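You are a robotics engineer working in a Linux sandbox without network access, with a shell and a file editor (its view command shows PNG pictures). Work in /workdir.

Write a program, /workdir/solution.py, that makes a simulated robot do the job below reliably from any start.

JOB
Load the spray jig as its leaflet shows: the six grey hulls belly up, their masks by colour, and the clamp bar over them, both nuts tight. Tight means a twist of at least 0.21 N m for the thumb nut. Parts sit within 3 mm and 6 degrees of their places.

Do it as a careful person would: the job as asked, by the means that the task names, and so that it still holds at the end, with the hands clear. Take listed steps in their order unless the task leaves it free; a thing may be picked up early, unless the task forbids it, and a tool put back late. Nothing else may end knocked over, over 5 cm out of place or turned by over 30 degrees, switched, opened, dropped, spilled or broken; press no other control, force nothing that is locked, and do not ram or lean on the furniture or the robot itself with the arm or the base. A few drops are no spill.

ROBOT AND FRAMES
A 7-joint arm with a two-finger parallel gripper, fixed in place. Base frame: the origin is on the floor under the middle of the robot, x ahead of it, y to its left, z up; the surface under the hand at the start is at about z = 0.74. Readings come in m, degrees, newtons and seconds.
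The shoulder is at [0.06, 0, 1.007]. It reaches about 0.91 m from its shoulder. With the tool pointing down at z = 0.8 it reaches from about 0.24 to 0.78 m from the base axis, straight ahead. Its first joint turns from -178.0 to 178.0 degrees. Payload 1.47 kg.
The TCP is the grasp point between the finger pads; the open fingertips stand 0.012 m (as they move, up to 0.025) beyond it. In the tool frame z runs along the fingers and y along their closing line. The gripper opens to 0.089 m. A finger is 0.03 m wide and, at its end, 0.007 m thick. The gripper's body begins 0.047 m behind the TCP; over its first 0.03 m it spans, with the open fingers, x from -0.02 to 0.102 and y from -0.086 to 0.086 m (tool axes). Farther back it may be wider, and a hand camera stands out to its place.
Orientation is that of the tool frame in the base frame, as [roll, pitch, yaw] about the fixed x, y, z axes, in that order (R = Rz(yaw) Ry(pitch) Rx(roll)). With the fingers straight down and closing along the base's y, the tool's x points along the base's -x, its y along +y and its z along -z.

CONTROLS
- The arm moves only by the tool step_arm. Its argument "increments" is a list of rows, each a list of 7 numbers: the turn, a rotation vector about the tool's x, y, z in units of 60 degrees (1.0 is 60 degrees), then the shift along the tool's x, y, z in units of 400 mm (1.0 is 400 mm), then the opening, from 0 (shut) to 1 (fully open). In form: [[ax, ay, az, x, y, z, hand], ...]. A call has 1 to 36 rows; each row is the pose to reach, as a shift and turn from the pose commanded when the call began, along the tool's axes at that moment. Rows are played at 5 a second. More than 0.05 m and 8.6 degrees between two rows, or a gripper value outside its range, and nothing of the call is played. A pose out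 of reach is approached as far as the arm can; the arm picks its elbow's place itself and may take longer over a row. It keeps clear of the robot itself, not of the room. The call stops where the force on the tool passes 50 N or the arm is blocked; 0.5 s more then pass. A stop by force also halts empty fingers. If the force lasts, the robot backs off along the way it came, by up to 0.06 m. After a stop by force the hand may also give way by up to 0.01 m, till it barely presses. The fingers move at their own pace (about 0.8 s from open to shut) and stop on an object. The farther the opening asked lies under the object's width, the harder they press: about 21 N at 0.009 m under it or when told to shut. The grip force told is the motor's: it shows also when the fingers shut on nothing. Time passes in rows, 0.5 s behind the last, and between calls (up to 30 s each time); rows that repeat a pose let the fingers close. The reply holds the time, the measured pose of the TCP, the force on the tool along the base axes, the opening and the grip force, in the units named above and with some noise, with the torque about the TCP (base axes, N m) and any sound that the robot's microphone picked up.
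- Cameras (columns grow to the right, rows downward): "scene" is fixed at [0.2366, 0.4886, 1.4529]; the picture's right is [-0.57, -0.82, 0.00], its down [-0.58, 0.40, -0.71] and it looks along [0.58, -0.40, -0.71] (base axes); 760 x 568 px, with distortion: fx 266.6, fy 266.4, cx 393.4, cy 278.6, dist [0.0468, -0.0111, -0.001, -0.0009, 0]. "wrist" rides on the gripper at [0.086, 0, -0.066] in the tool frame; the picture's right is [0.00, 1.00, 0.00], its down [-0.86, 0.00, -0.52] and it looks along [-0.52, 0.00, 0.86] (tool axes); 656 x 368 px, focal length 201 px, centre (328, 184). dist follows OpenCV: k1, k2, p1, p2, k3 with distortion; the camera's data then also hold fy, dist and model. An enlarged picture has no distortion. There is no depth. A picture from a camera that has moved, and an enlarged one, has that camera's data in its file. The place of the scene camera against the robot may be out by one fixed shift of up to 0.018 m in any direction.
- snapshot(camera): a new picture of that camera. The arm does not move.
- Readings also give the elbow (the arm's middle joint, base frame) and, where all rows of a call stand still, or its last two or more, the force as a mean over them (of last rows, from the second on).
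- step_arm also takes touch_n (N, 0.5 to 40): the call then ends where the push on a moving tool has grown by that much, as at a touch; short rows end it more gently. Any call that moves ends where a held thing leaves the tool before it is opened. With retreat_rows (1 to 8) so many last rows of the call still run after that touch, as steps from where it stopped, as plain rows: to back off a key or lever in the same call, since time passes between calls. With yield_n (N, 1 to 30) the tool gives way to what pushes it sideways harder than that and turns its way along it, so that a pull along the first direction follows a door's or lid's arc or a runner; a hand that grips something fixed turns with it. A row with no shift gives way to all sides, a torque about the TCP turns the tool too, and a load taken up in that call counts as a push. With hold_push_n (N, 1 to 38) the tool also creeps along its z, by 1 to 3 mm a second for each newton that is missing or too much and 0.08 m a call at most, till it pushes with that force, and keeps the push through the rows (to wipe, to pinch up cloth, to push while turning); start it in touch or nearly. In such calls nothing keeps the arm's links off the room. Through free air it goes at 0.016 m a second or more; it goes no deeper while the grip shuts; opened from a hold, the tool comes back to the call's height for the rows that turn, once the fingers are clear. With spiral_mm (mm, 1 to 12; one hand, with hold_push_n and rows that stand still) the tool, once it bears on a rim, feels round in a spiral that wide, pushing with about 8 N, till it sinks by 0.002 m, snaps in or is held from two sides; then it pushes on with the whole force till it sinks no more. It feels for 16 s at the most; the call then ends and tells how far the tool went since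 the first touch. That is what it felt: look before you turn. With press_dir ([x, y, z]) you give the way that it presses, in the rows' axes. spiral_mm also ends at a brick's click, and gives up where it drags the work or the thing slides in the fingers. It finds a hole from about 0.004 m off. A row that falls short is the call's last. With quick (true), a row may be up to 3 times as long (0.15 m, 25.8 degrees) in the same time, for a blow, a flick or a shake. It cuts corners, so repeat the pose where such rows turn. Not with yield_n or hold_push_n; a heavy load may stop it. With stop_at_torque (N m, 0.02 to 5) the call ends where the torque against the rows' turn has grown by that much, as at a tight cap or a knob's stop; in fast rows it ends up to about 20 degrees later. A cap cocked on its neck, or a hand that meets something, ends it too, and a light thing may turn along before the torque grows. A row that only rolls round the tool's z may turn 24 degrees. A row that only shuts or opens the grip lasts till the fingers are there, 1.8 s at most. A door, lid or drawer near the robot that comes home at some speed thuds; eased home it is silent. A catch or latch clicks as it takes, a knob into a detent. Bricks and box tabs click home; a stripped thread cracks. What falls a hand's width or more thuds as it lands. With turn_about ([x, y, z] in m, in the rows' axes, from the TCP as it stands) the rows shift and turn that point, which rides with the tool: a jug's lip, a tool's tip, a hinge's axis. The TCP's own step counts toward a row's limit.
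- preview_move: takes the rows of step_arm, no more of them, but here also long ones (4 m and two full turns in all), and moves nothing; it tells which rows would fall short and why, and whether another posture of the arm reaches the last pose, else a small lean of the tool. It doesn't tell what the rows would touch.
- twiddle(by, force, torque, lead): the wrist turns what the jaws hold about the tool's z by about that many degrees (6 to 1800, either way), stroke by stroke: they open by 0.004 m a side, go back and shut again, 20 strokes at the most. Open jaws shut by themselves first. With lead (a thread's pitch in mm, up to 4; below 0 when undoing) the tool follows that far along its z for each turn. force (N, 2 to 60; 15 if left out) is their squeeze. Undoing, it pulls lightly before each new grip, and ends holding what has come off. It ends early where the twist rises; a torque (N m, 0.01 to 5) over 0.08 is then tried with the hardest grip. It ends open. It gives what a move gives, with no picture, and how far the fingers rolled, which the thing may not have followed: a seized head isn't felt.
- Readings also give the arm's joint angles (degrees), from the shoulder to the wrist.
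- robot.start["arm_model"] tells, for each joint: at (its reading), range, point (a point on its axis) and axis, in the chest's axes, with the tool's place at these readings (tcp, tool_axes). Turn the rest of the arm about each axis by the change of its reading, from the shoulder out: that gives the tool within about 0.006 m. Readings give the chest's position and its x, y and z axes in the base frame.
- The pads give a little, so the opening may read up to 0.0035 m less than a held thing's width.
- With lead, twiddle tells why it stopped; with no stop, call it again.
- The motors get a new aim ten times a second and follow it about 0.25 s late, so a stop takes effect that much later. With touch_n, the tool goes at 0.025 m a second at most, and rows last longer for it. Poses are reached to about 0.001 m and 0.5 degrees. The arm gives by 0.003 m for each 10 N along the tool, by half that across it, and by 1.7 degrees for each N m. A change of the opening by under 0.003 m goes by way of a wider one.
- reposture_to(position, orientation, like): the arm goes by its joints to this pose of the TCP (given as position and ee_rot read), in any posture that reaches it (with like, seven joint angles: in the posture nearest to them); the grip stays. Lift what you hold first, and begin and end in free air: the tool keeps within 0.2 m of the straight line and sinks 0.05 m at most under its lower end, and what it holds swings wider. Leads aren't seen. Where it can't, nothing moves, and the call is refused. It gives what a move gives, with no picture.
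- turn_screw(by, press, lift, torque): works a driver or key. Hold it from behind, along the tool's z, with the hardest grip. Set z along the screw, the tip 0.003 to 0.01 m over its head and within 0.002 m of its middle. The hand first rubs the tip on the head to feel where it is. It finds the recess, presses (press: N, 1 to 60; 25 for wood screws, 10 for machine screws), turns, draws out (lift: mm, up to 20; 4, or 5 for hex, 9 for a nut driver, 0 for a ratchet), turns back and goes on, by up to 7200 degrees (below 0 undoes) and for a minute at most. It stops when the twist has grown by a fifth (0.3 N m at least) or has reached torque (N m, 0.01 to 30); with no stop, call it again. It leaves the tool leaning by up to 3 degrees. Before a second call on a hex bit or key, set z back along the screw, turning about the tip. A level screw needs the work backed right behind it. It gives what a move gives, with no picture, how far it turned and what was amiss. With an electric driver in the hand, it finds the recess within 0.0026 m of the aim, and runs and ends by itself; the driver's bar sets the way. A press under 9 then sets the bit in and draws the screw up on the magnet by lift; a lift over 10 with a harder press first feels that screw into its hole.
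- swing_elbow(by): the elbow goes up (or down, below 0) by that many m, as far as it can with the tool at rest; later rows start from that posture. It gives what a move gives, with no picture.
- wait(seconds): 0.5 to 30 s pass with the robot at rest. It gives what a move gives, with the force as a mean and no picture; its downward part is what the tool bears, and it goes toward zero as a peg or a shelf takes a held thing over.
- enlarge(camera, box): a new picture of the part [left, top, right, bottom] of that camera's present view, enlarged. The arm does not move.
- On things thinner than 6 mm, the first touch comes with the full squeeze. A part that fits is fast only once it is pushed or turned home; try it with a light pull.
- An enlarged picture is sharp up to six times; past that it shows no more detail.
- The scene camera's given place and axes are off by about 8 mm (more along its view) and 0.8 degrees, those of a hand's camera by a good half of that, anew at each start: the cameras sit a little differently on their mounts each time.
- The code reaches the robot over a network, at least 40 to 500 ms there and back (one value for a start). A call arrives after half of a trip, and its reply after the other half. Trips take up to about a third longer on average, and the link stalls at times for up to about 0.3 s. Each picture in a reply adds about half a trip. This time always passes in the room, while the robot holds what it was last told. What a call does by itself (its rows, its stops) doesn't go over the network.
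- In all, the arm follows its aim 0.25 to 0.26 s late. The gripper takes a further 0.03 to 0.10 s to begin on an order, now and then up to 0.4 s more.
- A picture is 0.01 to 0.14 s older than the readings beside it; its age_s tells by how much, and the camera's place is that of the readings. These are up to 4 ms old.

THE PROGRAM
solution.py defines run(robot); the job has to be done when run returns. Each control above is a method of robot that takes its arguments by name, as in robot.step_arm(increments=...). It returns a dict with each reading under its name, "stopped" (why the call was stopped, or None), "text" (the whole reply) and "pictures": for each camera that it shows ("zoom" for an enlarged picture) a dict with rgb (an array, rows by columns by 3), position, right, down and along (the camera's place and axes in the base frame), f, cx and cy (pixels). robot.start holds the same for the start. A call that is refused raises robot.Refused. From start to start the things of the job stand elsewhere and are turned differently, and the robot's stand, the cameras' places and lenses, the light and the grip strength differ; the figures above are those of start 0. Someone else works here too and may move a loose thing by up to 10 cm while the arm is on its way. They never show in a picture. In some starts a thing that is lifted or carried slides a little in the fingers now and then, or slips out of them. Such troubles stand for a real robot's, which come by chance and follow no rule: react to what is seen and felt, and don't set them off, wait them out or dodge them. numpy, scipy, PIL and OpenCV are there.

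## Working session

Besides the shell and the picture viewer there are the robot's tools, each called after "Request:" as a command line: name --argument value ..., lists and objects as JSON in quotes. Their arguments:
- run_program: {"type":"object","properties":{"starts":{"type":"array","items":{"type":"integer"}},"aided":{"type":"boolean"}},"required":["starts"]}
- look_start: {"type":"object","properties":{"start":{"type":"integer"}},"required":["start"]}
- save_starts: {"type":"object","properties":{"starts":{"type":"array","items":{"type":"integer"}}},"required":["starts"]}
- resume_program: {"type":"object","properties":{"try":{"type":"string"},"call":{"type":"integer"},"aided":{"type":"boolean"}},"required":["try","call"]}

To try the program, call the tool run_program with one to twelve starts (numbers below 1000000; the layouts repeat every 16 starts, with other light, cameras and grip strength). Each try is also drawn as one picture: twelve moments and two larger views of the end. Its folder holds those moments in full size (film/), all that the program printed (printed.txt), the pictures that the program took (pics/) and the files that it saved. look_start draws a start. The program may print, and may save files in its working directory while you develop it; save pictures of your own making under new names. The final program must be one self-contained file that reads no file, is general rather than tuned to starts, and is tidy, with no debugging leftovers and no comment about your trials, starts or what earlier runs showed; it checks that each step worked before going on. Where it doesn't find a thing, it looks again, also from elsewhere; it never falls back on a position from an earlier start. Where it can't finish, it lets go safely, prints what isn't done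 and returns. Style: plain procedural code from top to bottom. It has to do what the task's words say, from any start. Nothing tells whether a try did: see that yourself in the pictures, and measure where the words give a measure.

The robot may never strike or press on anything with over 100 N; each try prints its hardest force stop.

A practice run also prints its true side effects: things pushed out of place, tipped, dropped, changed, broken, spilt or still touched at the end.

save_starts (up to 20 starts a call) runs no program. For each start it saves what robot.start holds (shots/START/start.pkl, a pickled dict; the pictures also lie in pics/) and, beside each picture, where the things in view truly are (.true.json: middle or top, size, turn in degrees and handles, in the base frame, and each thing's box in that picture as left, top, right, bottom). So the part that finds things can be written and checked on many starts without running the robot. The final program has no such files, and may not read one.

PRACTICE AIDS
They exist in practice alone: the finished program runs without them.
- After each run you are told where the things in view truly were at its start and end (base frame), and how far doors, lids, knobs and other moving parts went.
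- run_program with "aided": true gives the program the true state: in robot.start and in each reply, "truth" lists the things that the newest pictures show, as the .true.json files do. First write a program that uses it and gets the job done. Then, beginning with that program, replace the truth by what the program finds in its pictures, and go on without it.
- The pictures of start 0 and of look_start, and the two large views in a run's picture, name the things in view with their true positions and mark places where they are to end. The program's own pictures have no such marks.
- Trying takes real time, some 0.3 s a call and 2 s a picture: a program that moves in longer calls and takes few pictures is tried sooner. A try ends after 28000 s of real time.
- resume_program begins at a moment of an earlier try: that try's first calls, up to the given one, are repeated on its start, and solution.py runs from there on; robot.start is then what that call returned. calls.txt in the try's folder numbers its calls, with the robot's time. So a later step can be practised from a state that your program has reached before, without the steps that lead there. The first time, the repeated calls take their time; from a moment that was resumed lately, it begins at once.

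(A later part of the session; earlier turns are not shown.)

```bash
cd /workdir; ls; ls src dev runs; wc -l src/*.py; cat src/a_head.py src/b_move.py
```

```text
allstarts.txt
dev
m_scene.png
m_wrist.png
pics
runs
shots
solution.py
src
start0
v.png
v1.png
v2.png
dev:
base.py
cal1.py
e1.py
e2.py
e3.py
g1.py
g2.py
g3.py
g4.py
g5.py
h.py
lay.py
lib.py
mont.py
tk.py
w1.py
w2.py
w3.py

runs:
002_start1
003_start1
004_start1
005_start1
006_start0
006_start1000
006_start11
006_start13
006_start17
006_start2
006_start3
006_start33
006_start5
006_start54321
006_start6
006_start8
007_start1
008_start1
009_start1
010_start1
010_start4
010_start7
010_start9
011_start100
011_start101
011_start102
011_start103
011_start104
011_start105
011_start106
011_start107
011_start108
011_start109
011_start110
011_start111

src:
a_head.py
b_move.py
c_shapes.py
d_see.py
e_jig.py
f_find.py
  136 src/a_head.py
   84 src/b_move.py
   87 src/c_shapes.py
  103 src/d_see.py
   62 src/e_jig.py
   83 src/f_find.py
  555 total
"""Loads the spray jig: hulls, masks, spacer sleeves, clamp bar, washers and thumb nuts, in the leaflet's order.

All work is done in the jig's frame: x along the jig, y towards its leaflet, z up from the floor.
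Lengths are in metres and angles in degrees. A pose is a 4 x 4 matrix.
"""
from itertools import permutations

import cv2
import numpy as np
from scipy.optimize import least_squares
from scipy.spatial.transform import Rotation

# The arm and its hand camera.
SHOULDER = np.array([0.06, 0.0, 1.007])
UPPER_ARM, FOREARM, WRIST_OFFSET, TOOL_LENGTH = 0.2977, 0.3512, 0.076, 0.2468
FULL_OPENING = 0.0887
PICTURE = np.array([656, 368])
FAINT_EDGE = 0.14
CAMERA_MOUNT = np.array([[0, -0.85585, -0.51718, 0.0864], [1, 0, 0, 0], [0, -0.51718, 0.85585, -0.0657], [0, 0, 0, 1]])

# The bench and the jig.
TABLE, BOARD, PLATE = 0.740, 0.746, 0.752
STUD_TOP = 0.810
NESTS = (-0.160, -0.096, -0.032, 0.032, 0.096, 0.160)
STUDS = (-0.212, 0.212)
LABEL_X, LABEL_Y = 0.204, -0.0566

# The parts: size, height of the top face, height at which they lie, and colours.
KINDS = {
    'hull': {'size': (0.100, 0.041, 0.018), 'face': 0.016, 'floor': TABLE, 'colours': ('grey',)},
    'mask': {'size': (0.130, 0.0465, 0.028), 'face': 0.010, 'floor': TABLE, 'colours': ('green', 'brown', 'black')},
    'sleeve': {'size': (0.016, 0.016, 0.037), 'face': 0.037, 'floor': 0.742, 'colours': ('grey',)},
    'bar': {'size': (0.448, 0.018, 0.008), 'face': 0.008, 'floor': 0.754, 'colours': ('blue',)},
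    'washer': {'size': (0.022, 0.022, 0.004), 'face': 0.004, 'floor': 0.753, 'colours': ('grey',)},
    'nut': {'size': (0.028, 0.028, 0.012), 'face': 0.012, 'floor': 0.743, 'colours': ('brass',)},
}

state = {}


class Trouble(Exception):
    """A step that cannot be finished."""


# ---------------------------------------------------------------- geometry

def wrap(angle):
    return (angle + 180) % 360 - 180


def pose(x=0.0, y=0.0, z=0.0, yaw=0.0, pitch=0.0, roll=0.0):
    matrix = np.eye(4)
    matrix[:3, :3] = Rotation.from_euler('ZYX', [yaw, pitch, roll], degrees=True).as_matrix()
    matrix[:3, 3] = x, y, z
    return matrix


def hand_pose(x, y, z, yaw, pitch=0.0, roll=0.0):
    """The tool pointing down with its camera on the side given by yaw; pitch swings the fingers to that side."""
    return pose(x, y, z, yaw, roll=180) @ pose(pitch=pitch, roll=roll)


def twist(vector):
    """The pose made of a shift and a rotation vector in radians."""
    matrix = np.eye(4)
    matrix[:3, :3] = cv2.Rodrigues(np.array(vector[3:], float))[0]
    matrix[:3, 3] = vector[:3]
    return matrix


def untwist(matrix):
    return np.r_[matrix[:3, 3], Rotation.from_matrix(matrix[:3, :3]).as_rotvec()]


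def inverse(matrix):
    return np.linalg.inv(matrix)


def apply(matrix, points):
    return np.asarray(points, float) @ matrix[:3, :3].T + matrix[:3, 3]


def raised(matrix, height):
    return pose(z=height) @ matrix


def moved_to(matrix, x, y, z):
    result = matrix.copy()
    result[:3, 3] = x, y, z
    return result


def difference(a, b):
    """The distance and the angle between two poses."""
    step = untwist(inverse(a) @ b)
    return np.linalg.norm(step[:3]), np.degrees(np.linalg.norm(step[3:]))


def heading(matrix):
    return np.degrees(np.arctan2(matrix[1, 0], matrix[0, 0]))


def hand_yaw(tool):
    return np.degrees(np.arctan2(tool[1, 1], tool[0, 1])) + 90


def shoulder():
    return apply(state['from_base'], SHOULDER)


def bearing(point):
    """The direction in which the shoulder sees a point."""
    return np.degrees(np.arctan2(point[1] - shoulder()[1], point[0] - shoulder()[0]))


def fingertip(opening):
    """How far the fingertips stand beyond the TCP."""
    return np.sqrt(0.055 ** 2 - (opening / 2 - 0.0088) ** 2) - 0.02974


def posture(tool):
    """With the elbow up: the wrist's distance from the shoulder, the wrist's bend and the last joint's angle."""
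    along = tool[:3, 2]
    flange = tool[:3, 3] - TOOL_LENGTH * along - shoulder()
    forearm = np.r_[flange[:2], 0.0]
    for _ in range(6):
        across = forearm - (forearm @ along) * along
        across /= np.linalg.norm(across) + 1e-9
        wrist = flange - WRIST_OFFSET * across
        span, level = np.linalg.norm(wrist), np.linalg.norm(wrist[:2])
        corner = np.arccos(np.clip((span ** 2 + FOREARM ** 2 - UPPER_ARM ** 2) / (2 * span * FOREARM), -1, 1))
        slope = np.arctan2(wrist[2], level) - corner - np.radians(12.75)
        forearm = np.r_[np.cos(slope) * wrist[:2] / level, np.sin(slope)]
    return span, np.degrees(np.arccos(forearm @ along)), -np.degrees(np.arctan2(across @ tool[:3, 1], across @ tool[:3, 0]))


# ---------------------------------------------------------------- moving

def note(reply):
    state['reply'] = reply
    roll, pitch, yaw = reply['ee_rot']
    state['tool'] = state['from_base'] @ pose(*reply['position'], yaw, pitch, roll)
    return reply


def play(robot, poses, opening=None, **options):
    """Runs the tool through the poses. Returns why it stopped early, or None."""
    if opening is not None:
        state['opening'] = opening
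    hand = float(np.clip(state['opening'] / FULL_OPENING, 0, 1))
    for first in range(0, len(poses), 36):
        batch = poses[first:first + 36]
        steps = [untwist(inverse(state['aim']) @ target) for target in batch]
        rows = [[*(np.degrees(step[3:]) / 60).tolist(), *(step[:3] / 0.4).tolist(), hand] for step in steps]
        stopped = note(robot.step_arm(increments=rows, **options))['stopped']
        distance, angle = difference(batch[-1], state['tool'])
        if stopped or distance > 0.008 or angle > 3:
            state['aim'] = state['tool']
            return stopped or 'the arm fell short'
        # The commanded pose is not reported, so its estimate leans on the readings, the more the longer the move.
        trust = min(0.7, 0.2 + 2 * np.linalg.norm(steps[-1][:3]))
        error = untwist(inverse(batch[-1]) @ state['tool'])
        state['aim'] = batch[-1] @ twist(error * np.repeat([trust, 0.25], 3))
    return None


def line(start, end, step=0.04):
    """Poses from start to end. The hand turns the way round that keeps the last joint off its ends."""
    yaws = [bearing(at[:3, 3]) + wrap(hand_yaw(at) - bearing(at[:3, 3])) for at in (start, end)]
    swing = wrap(bearing(end[:3, 3]) - bearing(start[:3, 3])) - bearing(end[:3, 3]) + bearing(start[:3, 3])
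    turn = yaws[1] - yaws[0] + swing
    if abs(wrap(turn)) < 5:
        turn = wrap(turn)
    lean = pose(yaw=-yaws[0]) @ start
    change = untwist(inverse(lean) @ pose(yaw=-yaws[1]) @ end)[3:]
    shift = end[:3, 3] - start[:3, 3]
    count = int(max(1, np.ceil(np.linalg.norm(shift) / step), np.ceil((abs(turn) + np.degrees(np.linalg.norm(change))) / 8.2)))
    return [moved_to(pose(yaw=yaws[0] + turn * share) @ lean @ twist([0, 0, 0, *change * share]), *start[:3, 3] + shift * share)
            for share in np.arange(1, count + 1) / count]


def move(robot, *targets, opening=None, step=0.04):
    """A move through free air. Upright stretches are taken slowly."""
    poses = [state['aim']]
    for target in targets:
        distance, angle = difference(poses[-1], target)
        if distance > 0.002 or angle > 1 or target is targets[-1]:
            upright = np.linalg.norm(target[:2, 3] - poses[-1][:2, 3]) < 0.005
            poses += line(poses[-1], target, min(step, 0.025) if upright else step)
    stopped = play(robot, poses[1:] + poses[-1:], opening)
    if stopped:
        raise Trouble('a move was cut short: ' + stopped)


def settle(robot, target, tolerance=0.0006):
    """Moves to a nearby pose and nudges the tool till it stands there."""
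    move(robot, target, step=0.01)
    for _ in range(3):
        error = state['tool'][:3, 3] - target[:3, 3]
        if np.linalg.norm(error[:2]) < tolerance:
            break
        play(robot, [pose(*-0.7 * error * [1, 1, 0]) @ state['aim']])


def feel(robot, target, force):
    """A slow move that ends at a touch. Returns whether it did."""
    return play(robot, line(state['aim'], target, 0.005), touch_n=force) is not None


def set_fingers(robot, opening):
    play(robot, [state['aim']], opening)
    return state['reply']['width']


def change_frame(origin):
    """Makes the given pose the origin of all further work."""
    for name in ('from_base', 'aim', 'tool'):
        state[name] = inverse(origin) @ state[name]
```

```bash
cd /workdir; cat src/c_shapes.py src/d_see.py
```

```text
# ---------------------------------------------------------------- shapes
# A shape is an array of points on edges: place, direction, and the normals of the two faces that meet there.
# Shapes are written in millimetres, with the origin in the middle of the part's underside.

UP, NONE = np.array([0.0, 0.0, 1.0]), np.zeros(3)


def edge(start, end, face=UP, other=NONE, spacing=2.0):
    start, end = np.array(start, float), np.array(end, float)
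    length = np.linalg.norm(end - start)
    count = max(1, round(length / spacing))
    return np.array([[(start + (end - start) * (k + 0.5) / count) / 1000, (end - start) / length, face, other] for k in range(count)])


def rectangle(length, width, z, spacing=2.0):
    corners = np.array([[1, -1], [1, 1], [-1, 1], [-1, -1]]) * [length / 2, width / 2]
    return np.vstack([edge([*start, z], [*end, z], spacing=spacing) for start, end in zip(corners, np.roll(corners, -1, axis=0))])


def outward(angle, slope=0.0):
    return pose(yaw=angle, pitch=-slope)[:3, 0]


def ring(radius, z, x=0.0, slopes=(90, 90)):
    """A level circle. The slopes are those of its faces' normals: 0 outward, 90 up, 180 inward."""
    return np.array([[(radius * outward(angle) + [x, 0, z]) / 1000, outward(angle + 90), *(outward(angle, slope) for slope in slopes)]
                     for angle in range(0, 360, 9)])


def tube(radius, height, bevel, bore, lead):
    """A bevelled cylinder with a chamfered bore, with lines down its side of which two show as its outline."""
    edges = []
    for z, side in ((0, -1), (height, 1)):
        edges += [ring(radius, z - side * bevel, slopes=(0, 45 * side)), ring(radius - bevel, z, slopes=(45 * side, 90 * side)),
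                  ring(bore + lead, z, slopes=(90 * side, 90 * side)), ring(bore, z - side * lead, slopes=(135 * side, 135 * side))]
    return np.vstack(edges + [edge(radius * outward(angle) + UP, radius * outward(angle) + (height - 1) * UP, outward(angle - 5), outward(angle + 5), 1.5)
                              for angle in range(0, 360, 10)])


def hull_shape():
    """Belly up, with the sloping plate towards +x: two screw holes, the belly's ends, the tracks and the fenders."""
    edges = [ring(2.4, 14.2, x) for x in (-42.5, 26)] + [edge((x, -13, 14.2), (x, 13, 14.2)) for x in (-45, 41.5)]
    for side in (-1, 1):
        for y in (14.6 * side, 20.1 * side):
            track = [(-47, y, 11.5), (-33, y, 18), (34, y, 18), (46, y, 11.5)]
            edges += [edge(start, end, spacing=4) for start, end in zip(track, track[1:])]
        edges.append(edge((-48, 20.5 * side, 3), (48, 20.5 * side, 3), np.array([0, side, 0]), spacing=4))
    return np.vstack(edges)


def placed(shape, at):
    return shape @ at[:3, :3].T + [at[:3, 3], NONE, NONE, NONE]


def showing(shape, eye):
    """Which edges can be seen from a point: creases with a face turned to it, and the outline of a round side."""
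    first, second = np.einsum('nfk,nk->fn', shape[:, 2:], eye - shape[:, 0]) > 0
    return np.where(np.isclose((shape[:, 2] * shape[:, 3]).sum(axis=1), np.cos(np.radians(10))), first != second, first | second)


def hand_boxes(opening):
    """The hand as boxes in the tool's frame, each given by two corners: fingers first, then body and camera."""
    half, tip = opening / 2, fingertip(opening)
    finger = [[(-0.015, half, tip - 0.018), (0.015, half + 0.007, tip)],
              [(-0.015, half, tip - 0.034), (0.015, half + 0.014, tip - 0.018)],
              [(-0.018, half, tip - 0.060), (0.018, half + 0.026, tip - 0.034)]]
    links = 0.048 + 0.43 * opening
    body = [[(-0.020, -links, -0.075), (0.020, links, -0.047)], [(-0.028, -0.052, -0.09), (0.028, 0.052, -0.05)],
            [(-0.056, -0.018, -0.125), (0, 0.018, -0.085)], [(-0.047, -0.047, -0.3), (0.047, 0.047, -0.09)],
            [(0, -0.015, -0.1), (0.107, 0.015, -0.058)]]
    return np.sort(np.vstack([finger, np.array(finger) * [1, -1, 1], body]), axis=1)


FALLEN = pose(x=-0.0185, z=0.008, pitch=90)
SHAPES = {
    'label': rectangle(37.2, 18.6, 0, spacing=1),
    'board': rectangle(408, 84, 6, spacing=4),
    'hull': hull_shape(),
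    'mask': np.vstack([rectangle(130, 46.5, 10), ring(2.5, 10, -59), ring(2.5, 10, 59), rectangle(17.5, 15.5, 28)]),
    'sleeve': tube(8, 36.9, 0.4, 3.45, 0.6),
    'fallen sleeve': placed(tube(8, 36.9, 0.4, 3.45, 0.6), FALLEN),
    'bar': np.vstack([rectangle(448, 18, 8, spacing=4), ring(4, 8, -212), ring(4, 8, 212)]),
    'washer': tube(10.95, 4, 0.4, 3.45, 0.6),
    'nut': np.vstack([tube(13.7, 11.8, 0.56, 3.3, 1.0), ring(10.95, 11.9)]),
}


# ---------------------------------------------------------------- seeing

def photograph(robot, point=None, zoom=1.0):
    """A picture from the hand camera, enlarged round a point."""
    middle, half = PICTURE / 2, PICTURE / 2 / zoom
    if point is not None:
        x, y, z = apply(inverse(state['tool'] @ state['mount']), point)
        middle = np.clip(middle + state['focal'] * np.array([x, y]) / z, half, PICTURE - half)
    box = np.r_[middle - half, middle + half].round().astype(int).tolist()
    return develop(robot.enlarge(camera='wrist', box=box)['pictures']['zoom'])


def develop(picture):
    """A view: the picture with the tool's pose. The camera's reported place has a steady offset from the arm's readings."""
    told = np.eye(4)
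    told[:3] = np.c_[picture['right'], picture['down'], picture['along'], picture['position']]
    expected = inverse(state['from_base']) @ state['tool'] @ CAMERA_MOUNT
    state['offsets'].append(np.r_[told[:3, 3] - expected[:3, 3], untwist(told @ inverse(expected))[3:]])
    offset = np.median(state['offsets'], axis=0)
    camera = moved_to(twist([0, 0, 0, *-offset[3:]]) @ told, *told[:3, 3] - offset[:3])
    return {'image': np.array(picture['rgb'], np.float32) / state['white'], 'opening': state['reply']['width'],
            'tool': state['from_base'] @ camera @ inverse(CAMERA_MOUNT),
            'focal': picture['f'], 'centre': np.array([picture['cx'], picture['cy']]) - 0.5}


def camera_of(view):
    return view['tool'] @ state['mount']


def project(view, points):
    """The pixels of points that are given in the camera's frame."""
    return points[..., :2] / np.maximum(points[..., 2:], 0.001) * view['focal'] + view['centre']


def sample(view, pixels):
    pixels = pixels.astype(np.float32)
    return cv2.remap(view['image'], pixels[..., 0], pixels[..., 1], cv2.INTER_LINEAR, borderMode=cv2.BORDER_REPLICATE)


def in_sight(view, points):
    """Which points, given in the camera's frame, lie in the picture and are not hidden by the hand."""
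    pixels = project(view, points)
    seen = np.all((pixels > 2) & (pixels < np.array(view['image'].shape[1::-1]) - 3), axis=-1)
    eye, rays = state['mount'][:3, 3], points @ state['mount'][:3, :3].T + 1e-9
    for box in hand_boxes(view['opening'])[:8]:
        low, high = (box[0] - eye) / rays, (box[1] - eye) / rays
        entry, leaving = np.minimum(low, high).max(axis=-1), np.maximum(low, high).min(axis=-1)
        seen &= (entry > leaving) | (entry > 0.98) | (leaving < 0)
    return seen


def colours(view, points):
    """The colours at a grid of points, and which of them are in sight."""
    points = apply(inverse(camera_of(view)), points)
    return sample(view, project(view, points)), in_sight(view, points)


def shade(image):
    """Brightness on a scale on which an edge is about as strong in shadow as in light."""
    return np.log(image + 0.25)


def grid(middle, reach, z, step):
    xs, ys = (np.arange(middle[k] - reach[k], middle[k] + reach[k], step) for k in (0, 1))
    return np.dstack(np.meshgrid(xs, ys, [z]))


def edges_near(view, shape, place, values, reach):
    """For each point of a shape in sight: the edges across it in the picture, their weights, and how the values move it."""
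    at = place(values)
    shape = shape[showing(shape, inverse(at)[:3, 3]) & in_sight(view, apply(at, shape[:, 0]))]
    steps = np.arange(-int(reach) - 2, int(reach) + 3)
    if not len(shape):
        return np.zeros((0, len(steps) - 4)), np.zeros((0, len(steps) - 4)), np.zeros((0, len(values)))
    pixels = project(view, apply(at, shape[:, 0]))
    along = project(view, apply(at, shape[:, 0] + 1e-4 * shape[:, 1])) - pixels
    along /= np.linalg.norm(along, axis=1, keepdims=True) + 1e-12
    across = along[:, ::-1] * [1, -1]
    profile = np.mean([sample(view, (pixels + k * along)[:, None] + steps[:, None] * across[:, None]) for k in (-1, 0, 1)], axis=0)
    rise = np.linalg.norm(shade(profile[:, 2:]) - shade(profile[:, :-2]), axis=2)
    before, peak, after = rise[:, :-2], rise[:, 1:-1], rise[:, 2:]
    offsets = steps[2:-2] + np.clip(0.5 * (before - after) / np.minimum(before - 2 * peak + after, -1e-6), -1, 1)
    weights = ((peak >= before) & (peak > after)) * peak ** 2 / (peak ** 2 + FAINT_EDGE ** 2)
    slopes = [((project(view, apply(place(values + 1e-5 * unit), shape[:, 0])) - pixels) * across).sum(axis=1) / 1e-5 for unit in np.eye(len(values))]
    return offsets, weights, np.transpose(slopes)


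def align(sights, spread, reach):
    """Fits shapes to pictures. A sight is a view, a shape, and the shape's pose in the camera's frame as a function of
    the values sought; spread tells how far each may lie from zero. Returns them and the share of edges that was found."""
    values, spread = np.zeros(len(spread)), np.array(spread)
    for reach in (reach, max(reach / 2, 4), 4):
        offsets, weights, slopes = (np.vstack(rows) for rows in zip(*[edges_near(*sight, values, reach) for sight in sights]))
        change = np.zeros(len(values))
        for blur in np.geomspace(reach / 2, max(reach / 6, 1), 12):
            pull = weights * np.exp(-0.5 * ((offsets - (slopes @ change)[:, None]) / blur) ** 2)
            total = pull.sum(axis=1) + 1e-9
            trusted = slopes.T * total / (total + 0.3) / (2 + blur) ** 2
            change = np.linalg.solve(trusted @ slopes + np.diag(spread ** -2), trusted @ ((pull * offsets).sum(axis=1) / total) - values / spread ** 2)
        values = values + change
    return values, pull.max(axis=1).sum() / max(len(pull), 20)
```

```bash
cd /workdir; cat src/e_jig.py src/f_find.py dev/h.py
```

```text
# ---------------------------------------------------------------- the jig and its leaflet

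def balance(view):
    """Takes the bright things in a view to be white."""
    image = view['image'].reshape(-1, 3)
    low, high = np.percentile(image.sum(axis=1), (75, 90))
    white = np.median(image[(image.sum(axis=1) >= low) & (image.sum(axis=1) <= high)], axis=0)
    view['image'] /= white
    state['white'] = state['white'] * white


def labels_in(view, middle, reach, step):
    """The middles of the red patches that have the size of the jig's labels."""
    points = grid(middle, (reach, reach), PLATE, step)
    image, seen = colours(view, points)
    red, green, blue = image.transpose(2, 0, 1)
    count, patches = cv2.connectedComponents(np.uint8(seen & (np.minimum(red - 2 * green + blue, red - blue) > 0.25 * red + 0.03)))
    found = []
    for number in range(1, count):
        centre, sides, _ = cv2.minAreaRect(np.float32(points[patches == number][:, :2] * 1000))
        if 11 < min(sides) < 26 and 28 < max(sides) < 46:
            found.append(np.array([*centre, 1000 * PLATE]) / 1000)
    return found


def jig_in(view):
    """The jig's pose from two labels with grey plate between them, or None."""
    for left, right in permutations(labels_in(view, view['tool'][:2, 3], 0.6, 0.002), 2):
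        x, y, _ = right - left
        jig = pose(*(left + right)[:2] / 2, 0, np.degrees(np.arctan2(y, x))) @ pose(y=-LABEL_Y)
        if abs(np.hypot(x, y) - 2 * LABEL_X) < 0.025 and apply(inverse(jig), shoulder())[1] < 0:
            image, seen = colours(view, apply(jig, grid((0, -0.04), (0.17, 0.02), PLATE, 0.004)))
            if np.mean((np.ptp(image, axis=2) < 0.15) & (image.min(axis=2) > 0.3) & seen) > 0.75:
                return jig
    return None


def fit_labels(sightings, mount_spread):
    """Finds the jig's pose, and how the camera really sits on the hand, from close pictures of the two labels."""
    def place(view, side, base):
        return lambda values: (inverse(camera_of(view) @ twist((base + values)[:6])) @ shifted_jig(base + values)
                               @ pose(side * LABEL_X, LABEL_Y, PLATE))

    def shifted_jig(values):
        return state['jig'] @ pose(values[6], values[7], 0, np.degrees(values[8]))

    def misfit(values):
        return np.hstack([values / spread] + [project(view, place(view, side, 0)(values)[:3, 3]) - pixel for view, side, pixel in sightings])

    spread = np.r_[np.repeat([0.004, 0.02], 3) * mount_spread, 0.02, 0.02, 0.05]
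    rough = least_squares(misfit, np.zeros(9), x_scale=spread, loss='soft_l1', f_scale=3).x
    fine, support = align([(view, SHAPES['label'], place(view, side, rough)) for view, side, _ in sightings], spread, 10)
    state['jig'], state['mount'] = shifted_jig(rough + fine), state['mount'] @ twist((rough + fine)[:6])
    return support


def sight_label(view, side):
    """A list with the sighting of a label in a view, if it is there."""
    found = labels_in(view, apply(state['jig'], [side * LABEL_X, LABEL_Y, PLATE]), 0.05, 0.0005)
    return [(view, side, project(view, apply(inverse(camera_of(view)), point))) for point in found[:1]]


# ---------------------------------------------------------------- finding parts

def colour_name(colour):
    red, green, blue = colour
    if blue > 1.4 * red + 0.05:
        return 'blue'
    if green > 1.15 * max(red, blue) + 0.02:
        return 'green'
    if red > 1.4 * blue + 0.05:
        return 'brass' if green - blue > 0.62 * (red - blue) else 'brown'
    return 'black' if green < 0.33 else 'grey'


def colour_of(view, kind, at):
    """The name of the colour that a part's top face has, if the part lies at that pose, in the light round it."""
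    length, width, _ = KINDS[kind]['size']
    angles = np.linspace(0, 2 * np.pi, 40)
    loop = np.c_[length * np.cos(angles), width * np.sin(angles), np.zeros(40)]
    (face, around), seen = colours(view, apply(at @ pose(z=KINDS[kind]['face']), [0.31 * loop, 0.8 * loop]))
    light = np.clip(np.percentile(around.mean(axis=1), 75), 0.5, 1.2)
    return colour_name(np.median(face[seen[0]], axis=0) / light) if seen[0].sum() > 10 else None


def likely_places(view, kind, middle, reach, step):
    """Poses at which the picture's edges run as the part's top edges would, the best first."""
    shape, face = SHAPES[kind], KINDS[kind]['face']
    shape = shape[showing(shape, UP + [0, 1e-3, 0]) & (np.abs(shape[:, 0, 2] - face) < 0.005)]
    margin = int(np.linalg.norm(shape[:, 0, :2], axis=1).max() / step) + 1
    points = grid(middle, np.add(reach, margin * step), KINDS[kind]['floor'] + face, step)
    image, seen = colours(view, points)
    across, down = cv2.Sobel(shade(image), -1, 1, 0) / 4, cv2.Sobel(shade(image), -1, 0, 1) / 4
    field = np.dstack([(across ** 2 - down ** 2).sum(axis=2), 2 * (across * down).sum(axis=2)])
    field *= (seen / ((across ** 2 + down ** 2).sum(axis=2) + FAINT_EDGE ** 2))[..., None]
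    field = cv2.GaussianBlur(field, (0, 0), 1)
    yaws, scores = np.arange(0, 1 if is_round(kind) else 180, min(5, 200 / margin)), []
    for yaw in yaws:
        spots, runs = (shape[:, :2] @ pose(yaw=yaw)[:2, :3].T).transpose(1, 2, 0)
        template = np.zeros((2 * margin + 1, 2 * margin + 1, 2), np.float32)
        np.add.at(template, tuple(np.round(spots[::-1] / step).astype(int) + margin), np.c_[runs[1] ** 2 - runs[0] ** 2, -2 * runs[0] * runs[1]])
        scores.append(cv2.matchTemplate(field, template, cv2.TM_CCORR) / len(shape))
    best = np.max(scores, axis=0)
    rows, columns = np.nonzero((best == cv2.dilate(best, np.ones((9, 9)))) & (best > max(0.15, 0.45 * best.max())))
    return [pose(*points[row + margin, column + margin, :2], KINDS[kind]['floor'], yaws[np.argmax([score[row, column] for score in scores])])
            for row, column in sorted(zip(rows, columns), key=lambda peak: -best[peak])[:25]]


def likely_hulls(view, middle, reach):
    """Poses at which two dark spots lie where a hull has its screw holes."""
    points = grid(middle, np.add(reach, 0.05), TABLE + 0.0142, 0.0007)
    image, seen = colours(view, points)
    grey = cv2.GaussianBlur(shade(image).mean(axis=2), (0, 0), 1.3)
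    depth = cv2.erode(grey, cv2.circle(np.zeros((15, 15), np.uint8), (7, 7), 6, 1)) - grey
    spots = points[(depth == cv2.dilate(depth, np.ones((9, 9)))) & (depth > 0.06) & seen]
    places = [pose(*first[:2], TABLE, np.degrees(np.arctan2(*(second - first)[1::-1]))) @ pose(x=0.0425)
              for first, second in permutations(spots, 2) if abs(np.linalg.norm(second - first) - 0.0685) < 0.003]
    return [at for at in places if np.all(np.abs(at[:2, 3] - middle) < reach)]


def is_round(kind):
    return KINDS[kind]['size'][0] == KINDS[kind]['size'][1]


def fit(view, kind, guess, spread, leeway):
    """The pose of a part near a guess, and the share of its edges that the picture shows there."""
    start = inverse(camera_of(view)) @ guess
    reach = np.clip(leeway * view['focal'] / np.linalg.norm(start[:3, 3]), 4, 60)
    values, support = align([(view, SHAPES[kind], lambda values: start @ twist(values))], np.maximum(spread, 1e-6), reach)
    return guess @ twist(values), support


def parts_in(view, kind, middle, reach, step=0.001):
    """The parts of one kind that a view shows in a region, the clearest first."""
    found = []
    for guess in likely_hulls(view, middle, reach) if kind == 'hull' else likely_places(view, kind, middle, reach, step):
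        colour = colour_of(view, kind, guess)
        if colour in KINDS[kind]['colours']:
            spread = [0.005, 0.005, 0.008 * is_round(kind), 0, 0, 0.1 * (not is_round(kind))]
            at, support = fit(view, kind, guess, spread, 0.002 if kind == 'hull' else 0.004)
            found.append({'kind': kind, 'colour': colour, 'pose': at, 'support': support})
    found.sort(key=lambda part: -part['support'])
    return found


# offline harness
import pickle,glob,sys,os,time
for f in sorted(glob.glob('/workdir/src/*.py')): exec(compile(open(f).read(),f,'exec'))
np.set_printoptions(precision=2,suppress=True,linewidth=200)
def reset(run,jig=None):
    state.clear(); state.update(from_base=np.eye(4),mount=CAMERA_MOUNT,offsets=[],white=np.float32([180,180,180]),focal=201.3,opening=FULL_OPENING)
    for f in sorted(glob.glob(f'/workdir/runs/{run}/*.pkl'))[:40]:
        d=pickle.load(open(f,'rb'))
        if 'reading' in d: note(d['reading']); develop(d)
        if d.get('jig'): jig=d['jig']
        elif d.get('truth'): jig=([t for t in d['truth'] if t['name']=='spray jig'] or [jig])[0]
    state['run']=run
    return pose(*jig['centre'][:2],0,jig['yaw']) if isinstance(jig,dict) else jig
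def V(name):
    d=pickle.load(open(f'/workdir/runs/{state["run"]}/{name}.pkl','rb')); note(d['reading']); v=develop(d); state['offsets'].pop(); v['truth']=d.get('truth'); return v
def show(im,name='/workdir/v.png'):
    if im.dtype!=np.uint8: im=np.clip(im*190,0,255).astype(np.uint8)
    cv2.imwrite(name,np.ascontiguousarray(im[...,::-1]))
def tile(ims,cols):
    h=max(i.shape[0] for i in ims); w=max(i.shape[1] for i in ims); out=[]
    for i in ims:
        if i.dtype!=np.uint8: i=np.clip(i*190,0,255).astype(np.uint8)
        o=np.zeros((h,w,3),np.uint8); o[:i.shape[0],:i.shape[1]]=i; out.append(o)
    while len(out)%cols: out.append(np.zeros_like(out[0]))
    return np.vstack([np.hstack(out[i:i+cols]) for i in range(0,len(out),cols)])
def draw(view,items,scale=1,text=None):
    im=np.clip(view['image']*190,0,255).astype(np.uint8); im=cv2.resize(im,None,fx=scale,fy=scale,interpolation=cv2.INTER_CUBIC)
    for shape,P in items:
        at=inverse(camera_of(view))@P; pts=apply(at,shape[:,0])
        k=showing(shape,inverse(at)[:3,3]); s=in_sight(view,pts)
        for p,ss in zip(project(view,pts[k]),s[k]):
            q=(p+.5)*scale-.5
            if np.abs(q).max()<5000: cv2.circle(im,tuple(np.round(q*16).astype(int)),10,(255,0,255) if ss else (0,120,255),-1,cv2.LINE_AA,4)
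    if text: cv2.putText(im,text,(3,12),0,.45,(255,255,0),1)
    return im
RUNS=[f'011_start{s}' for s in (100,101,102,103,106,107,108,109,110,111)]
def calibrated(r):
    J=reset(r); state['from_base']=inverse(J); state['jig']=np.eye(4)
    balance(V('scan15'))
    S=[]
    for n,side in zip('012345',(-1,1,-1,-1,1,1)): S+=sight_label(V('c'+n),side)
    sup=fit_labels(S,1)
    return J,S,sup
def start1(run='009_start1'):
    J=reset(run,pose(0.473,0.01,0,-90)); state['from_base']=inverse(J); state['jig']=np.eye(4)
    m=CAMERA_MOUNT.copy(); m[:3,:3]=Rotation.from_rotvec([0.2368,0.2165,-0.5523],degrees=True).as_matrix()@m[:3,:3]; m[:3,3]+=np.array([1.86,0.008,-1.119])/1000
    state['mount']=m; return J
NAMES={'primed hull':'hull','spray mask':'mask','spacer sleeve':'sleeve','clamp bar':'bar','thick washer':'washer','thumb nut':'nut'}
def truths(J,views):
    out={}
    for v in views:
        for t in v['truth'] or []:
            if t['name'] in NAMES: out[(NAMES[t['name']],*t['centre'][:2])]=(NAMES[t['name']],inverse(J)@pose(*t['centre'][:2],t['foot_top_z'][0],t['yaw']),t['tilt'])
    return list(out.values())

def residuals(view,shape,P,reach=6):
    """per point signed offsets in mm (outward positive for anticlockwise rims)"""
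    at=inverse(camera_of(view))@P
    k=showing(shape,inverse(at)[:3,3])&in_sight(view,apply(at,shape[:,0]))
    o,w,_=edges_near(view,shape,lambda v:at,np.zeros(1),reach)
    i=np.argmax(w*np.exp(-.5*(o/reach*1.5)**2),1); r=np.arange(len(i))
    return np.nonzero(k)[0],o[r,i]*apply(at,shape[k,0])[:,2]/view['focal']*1000,w[r,i]
```

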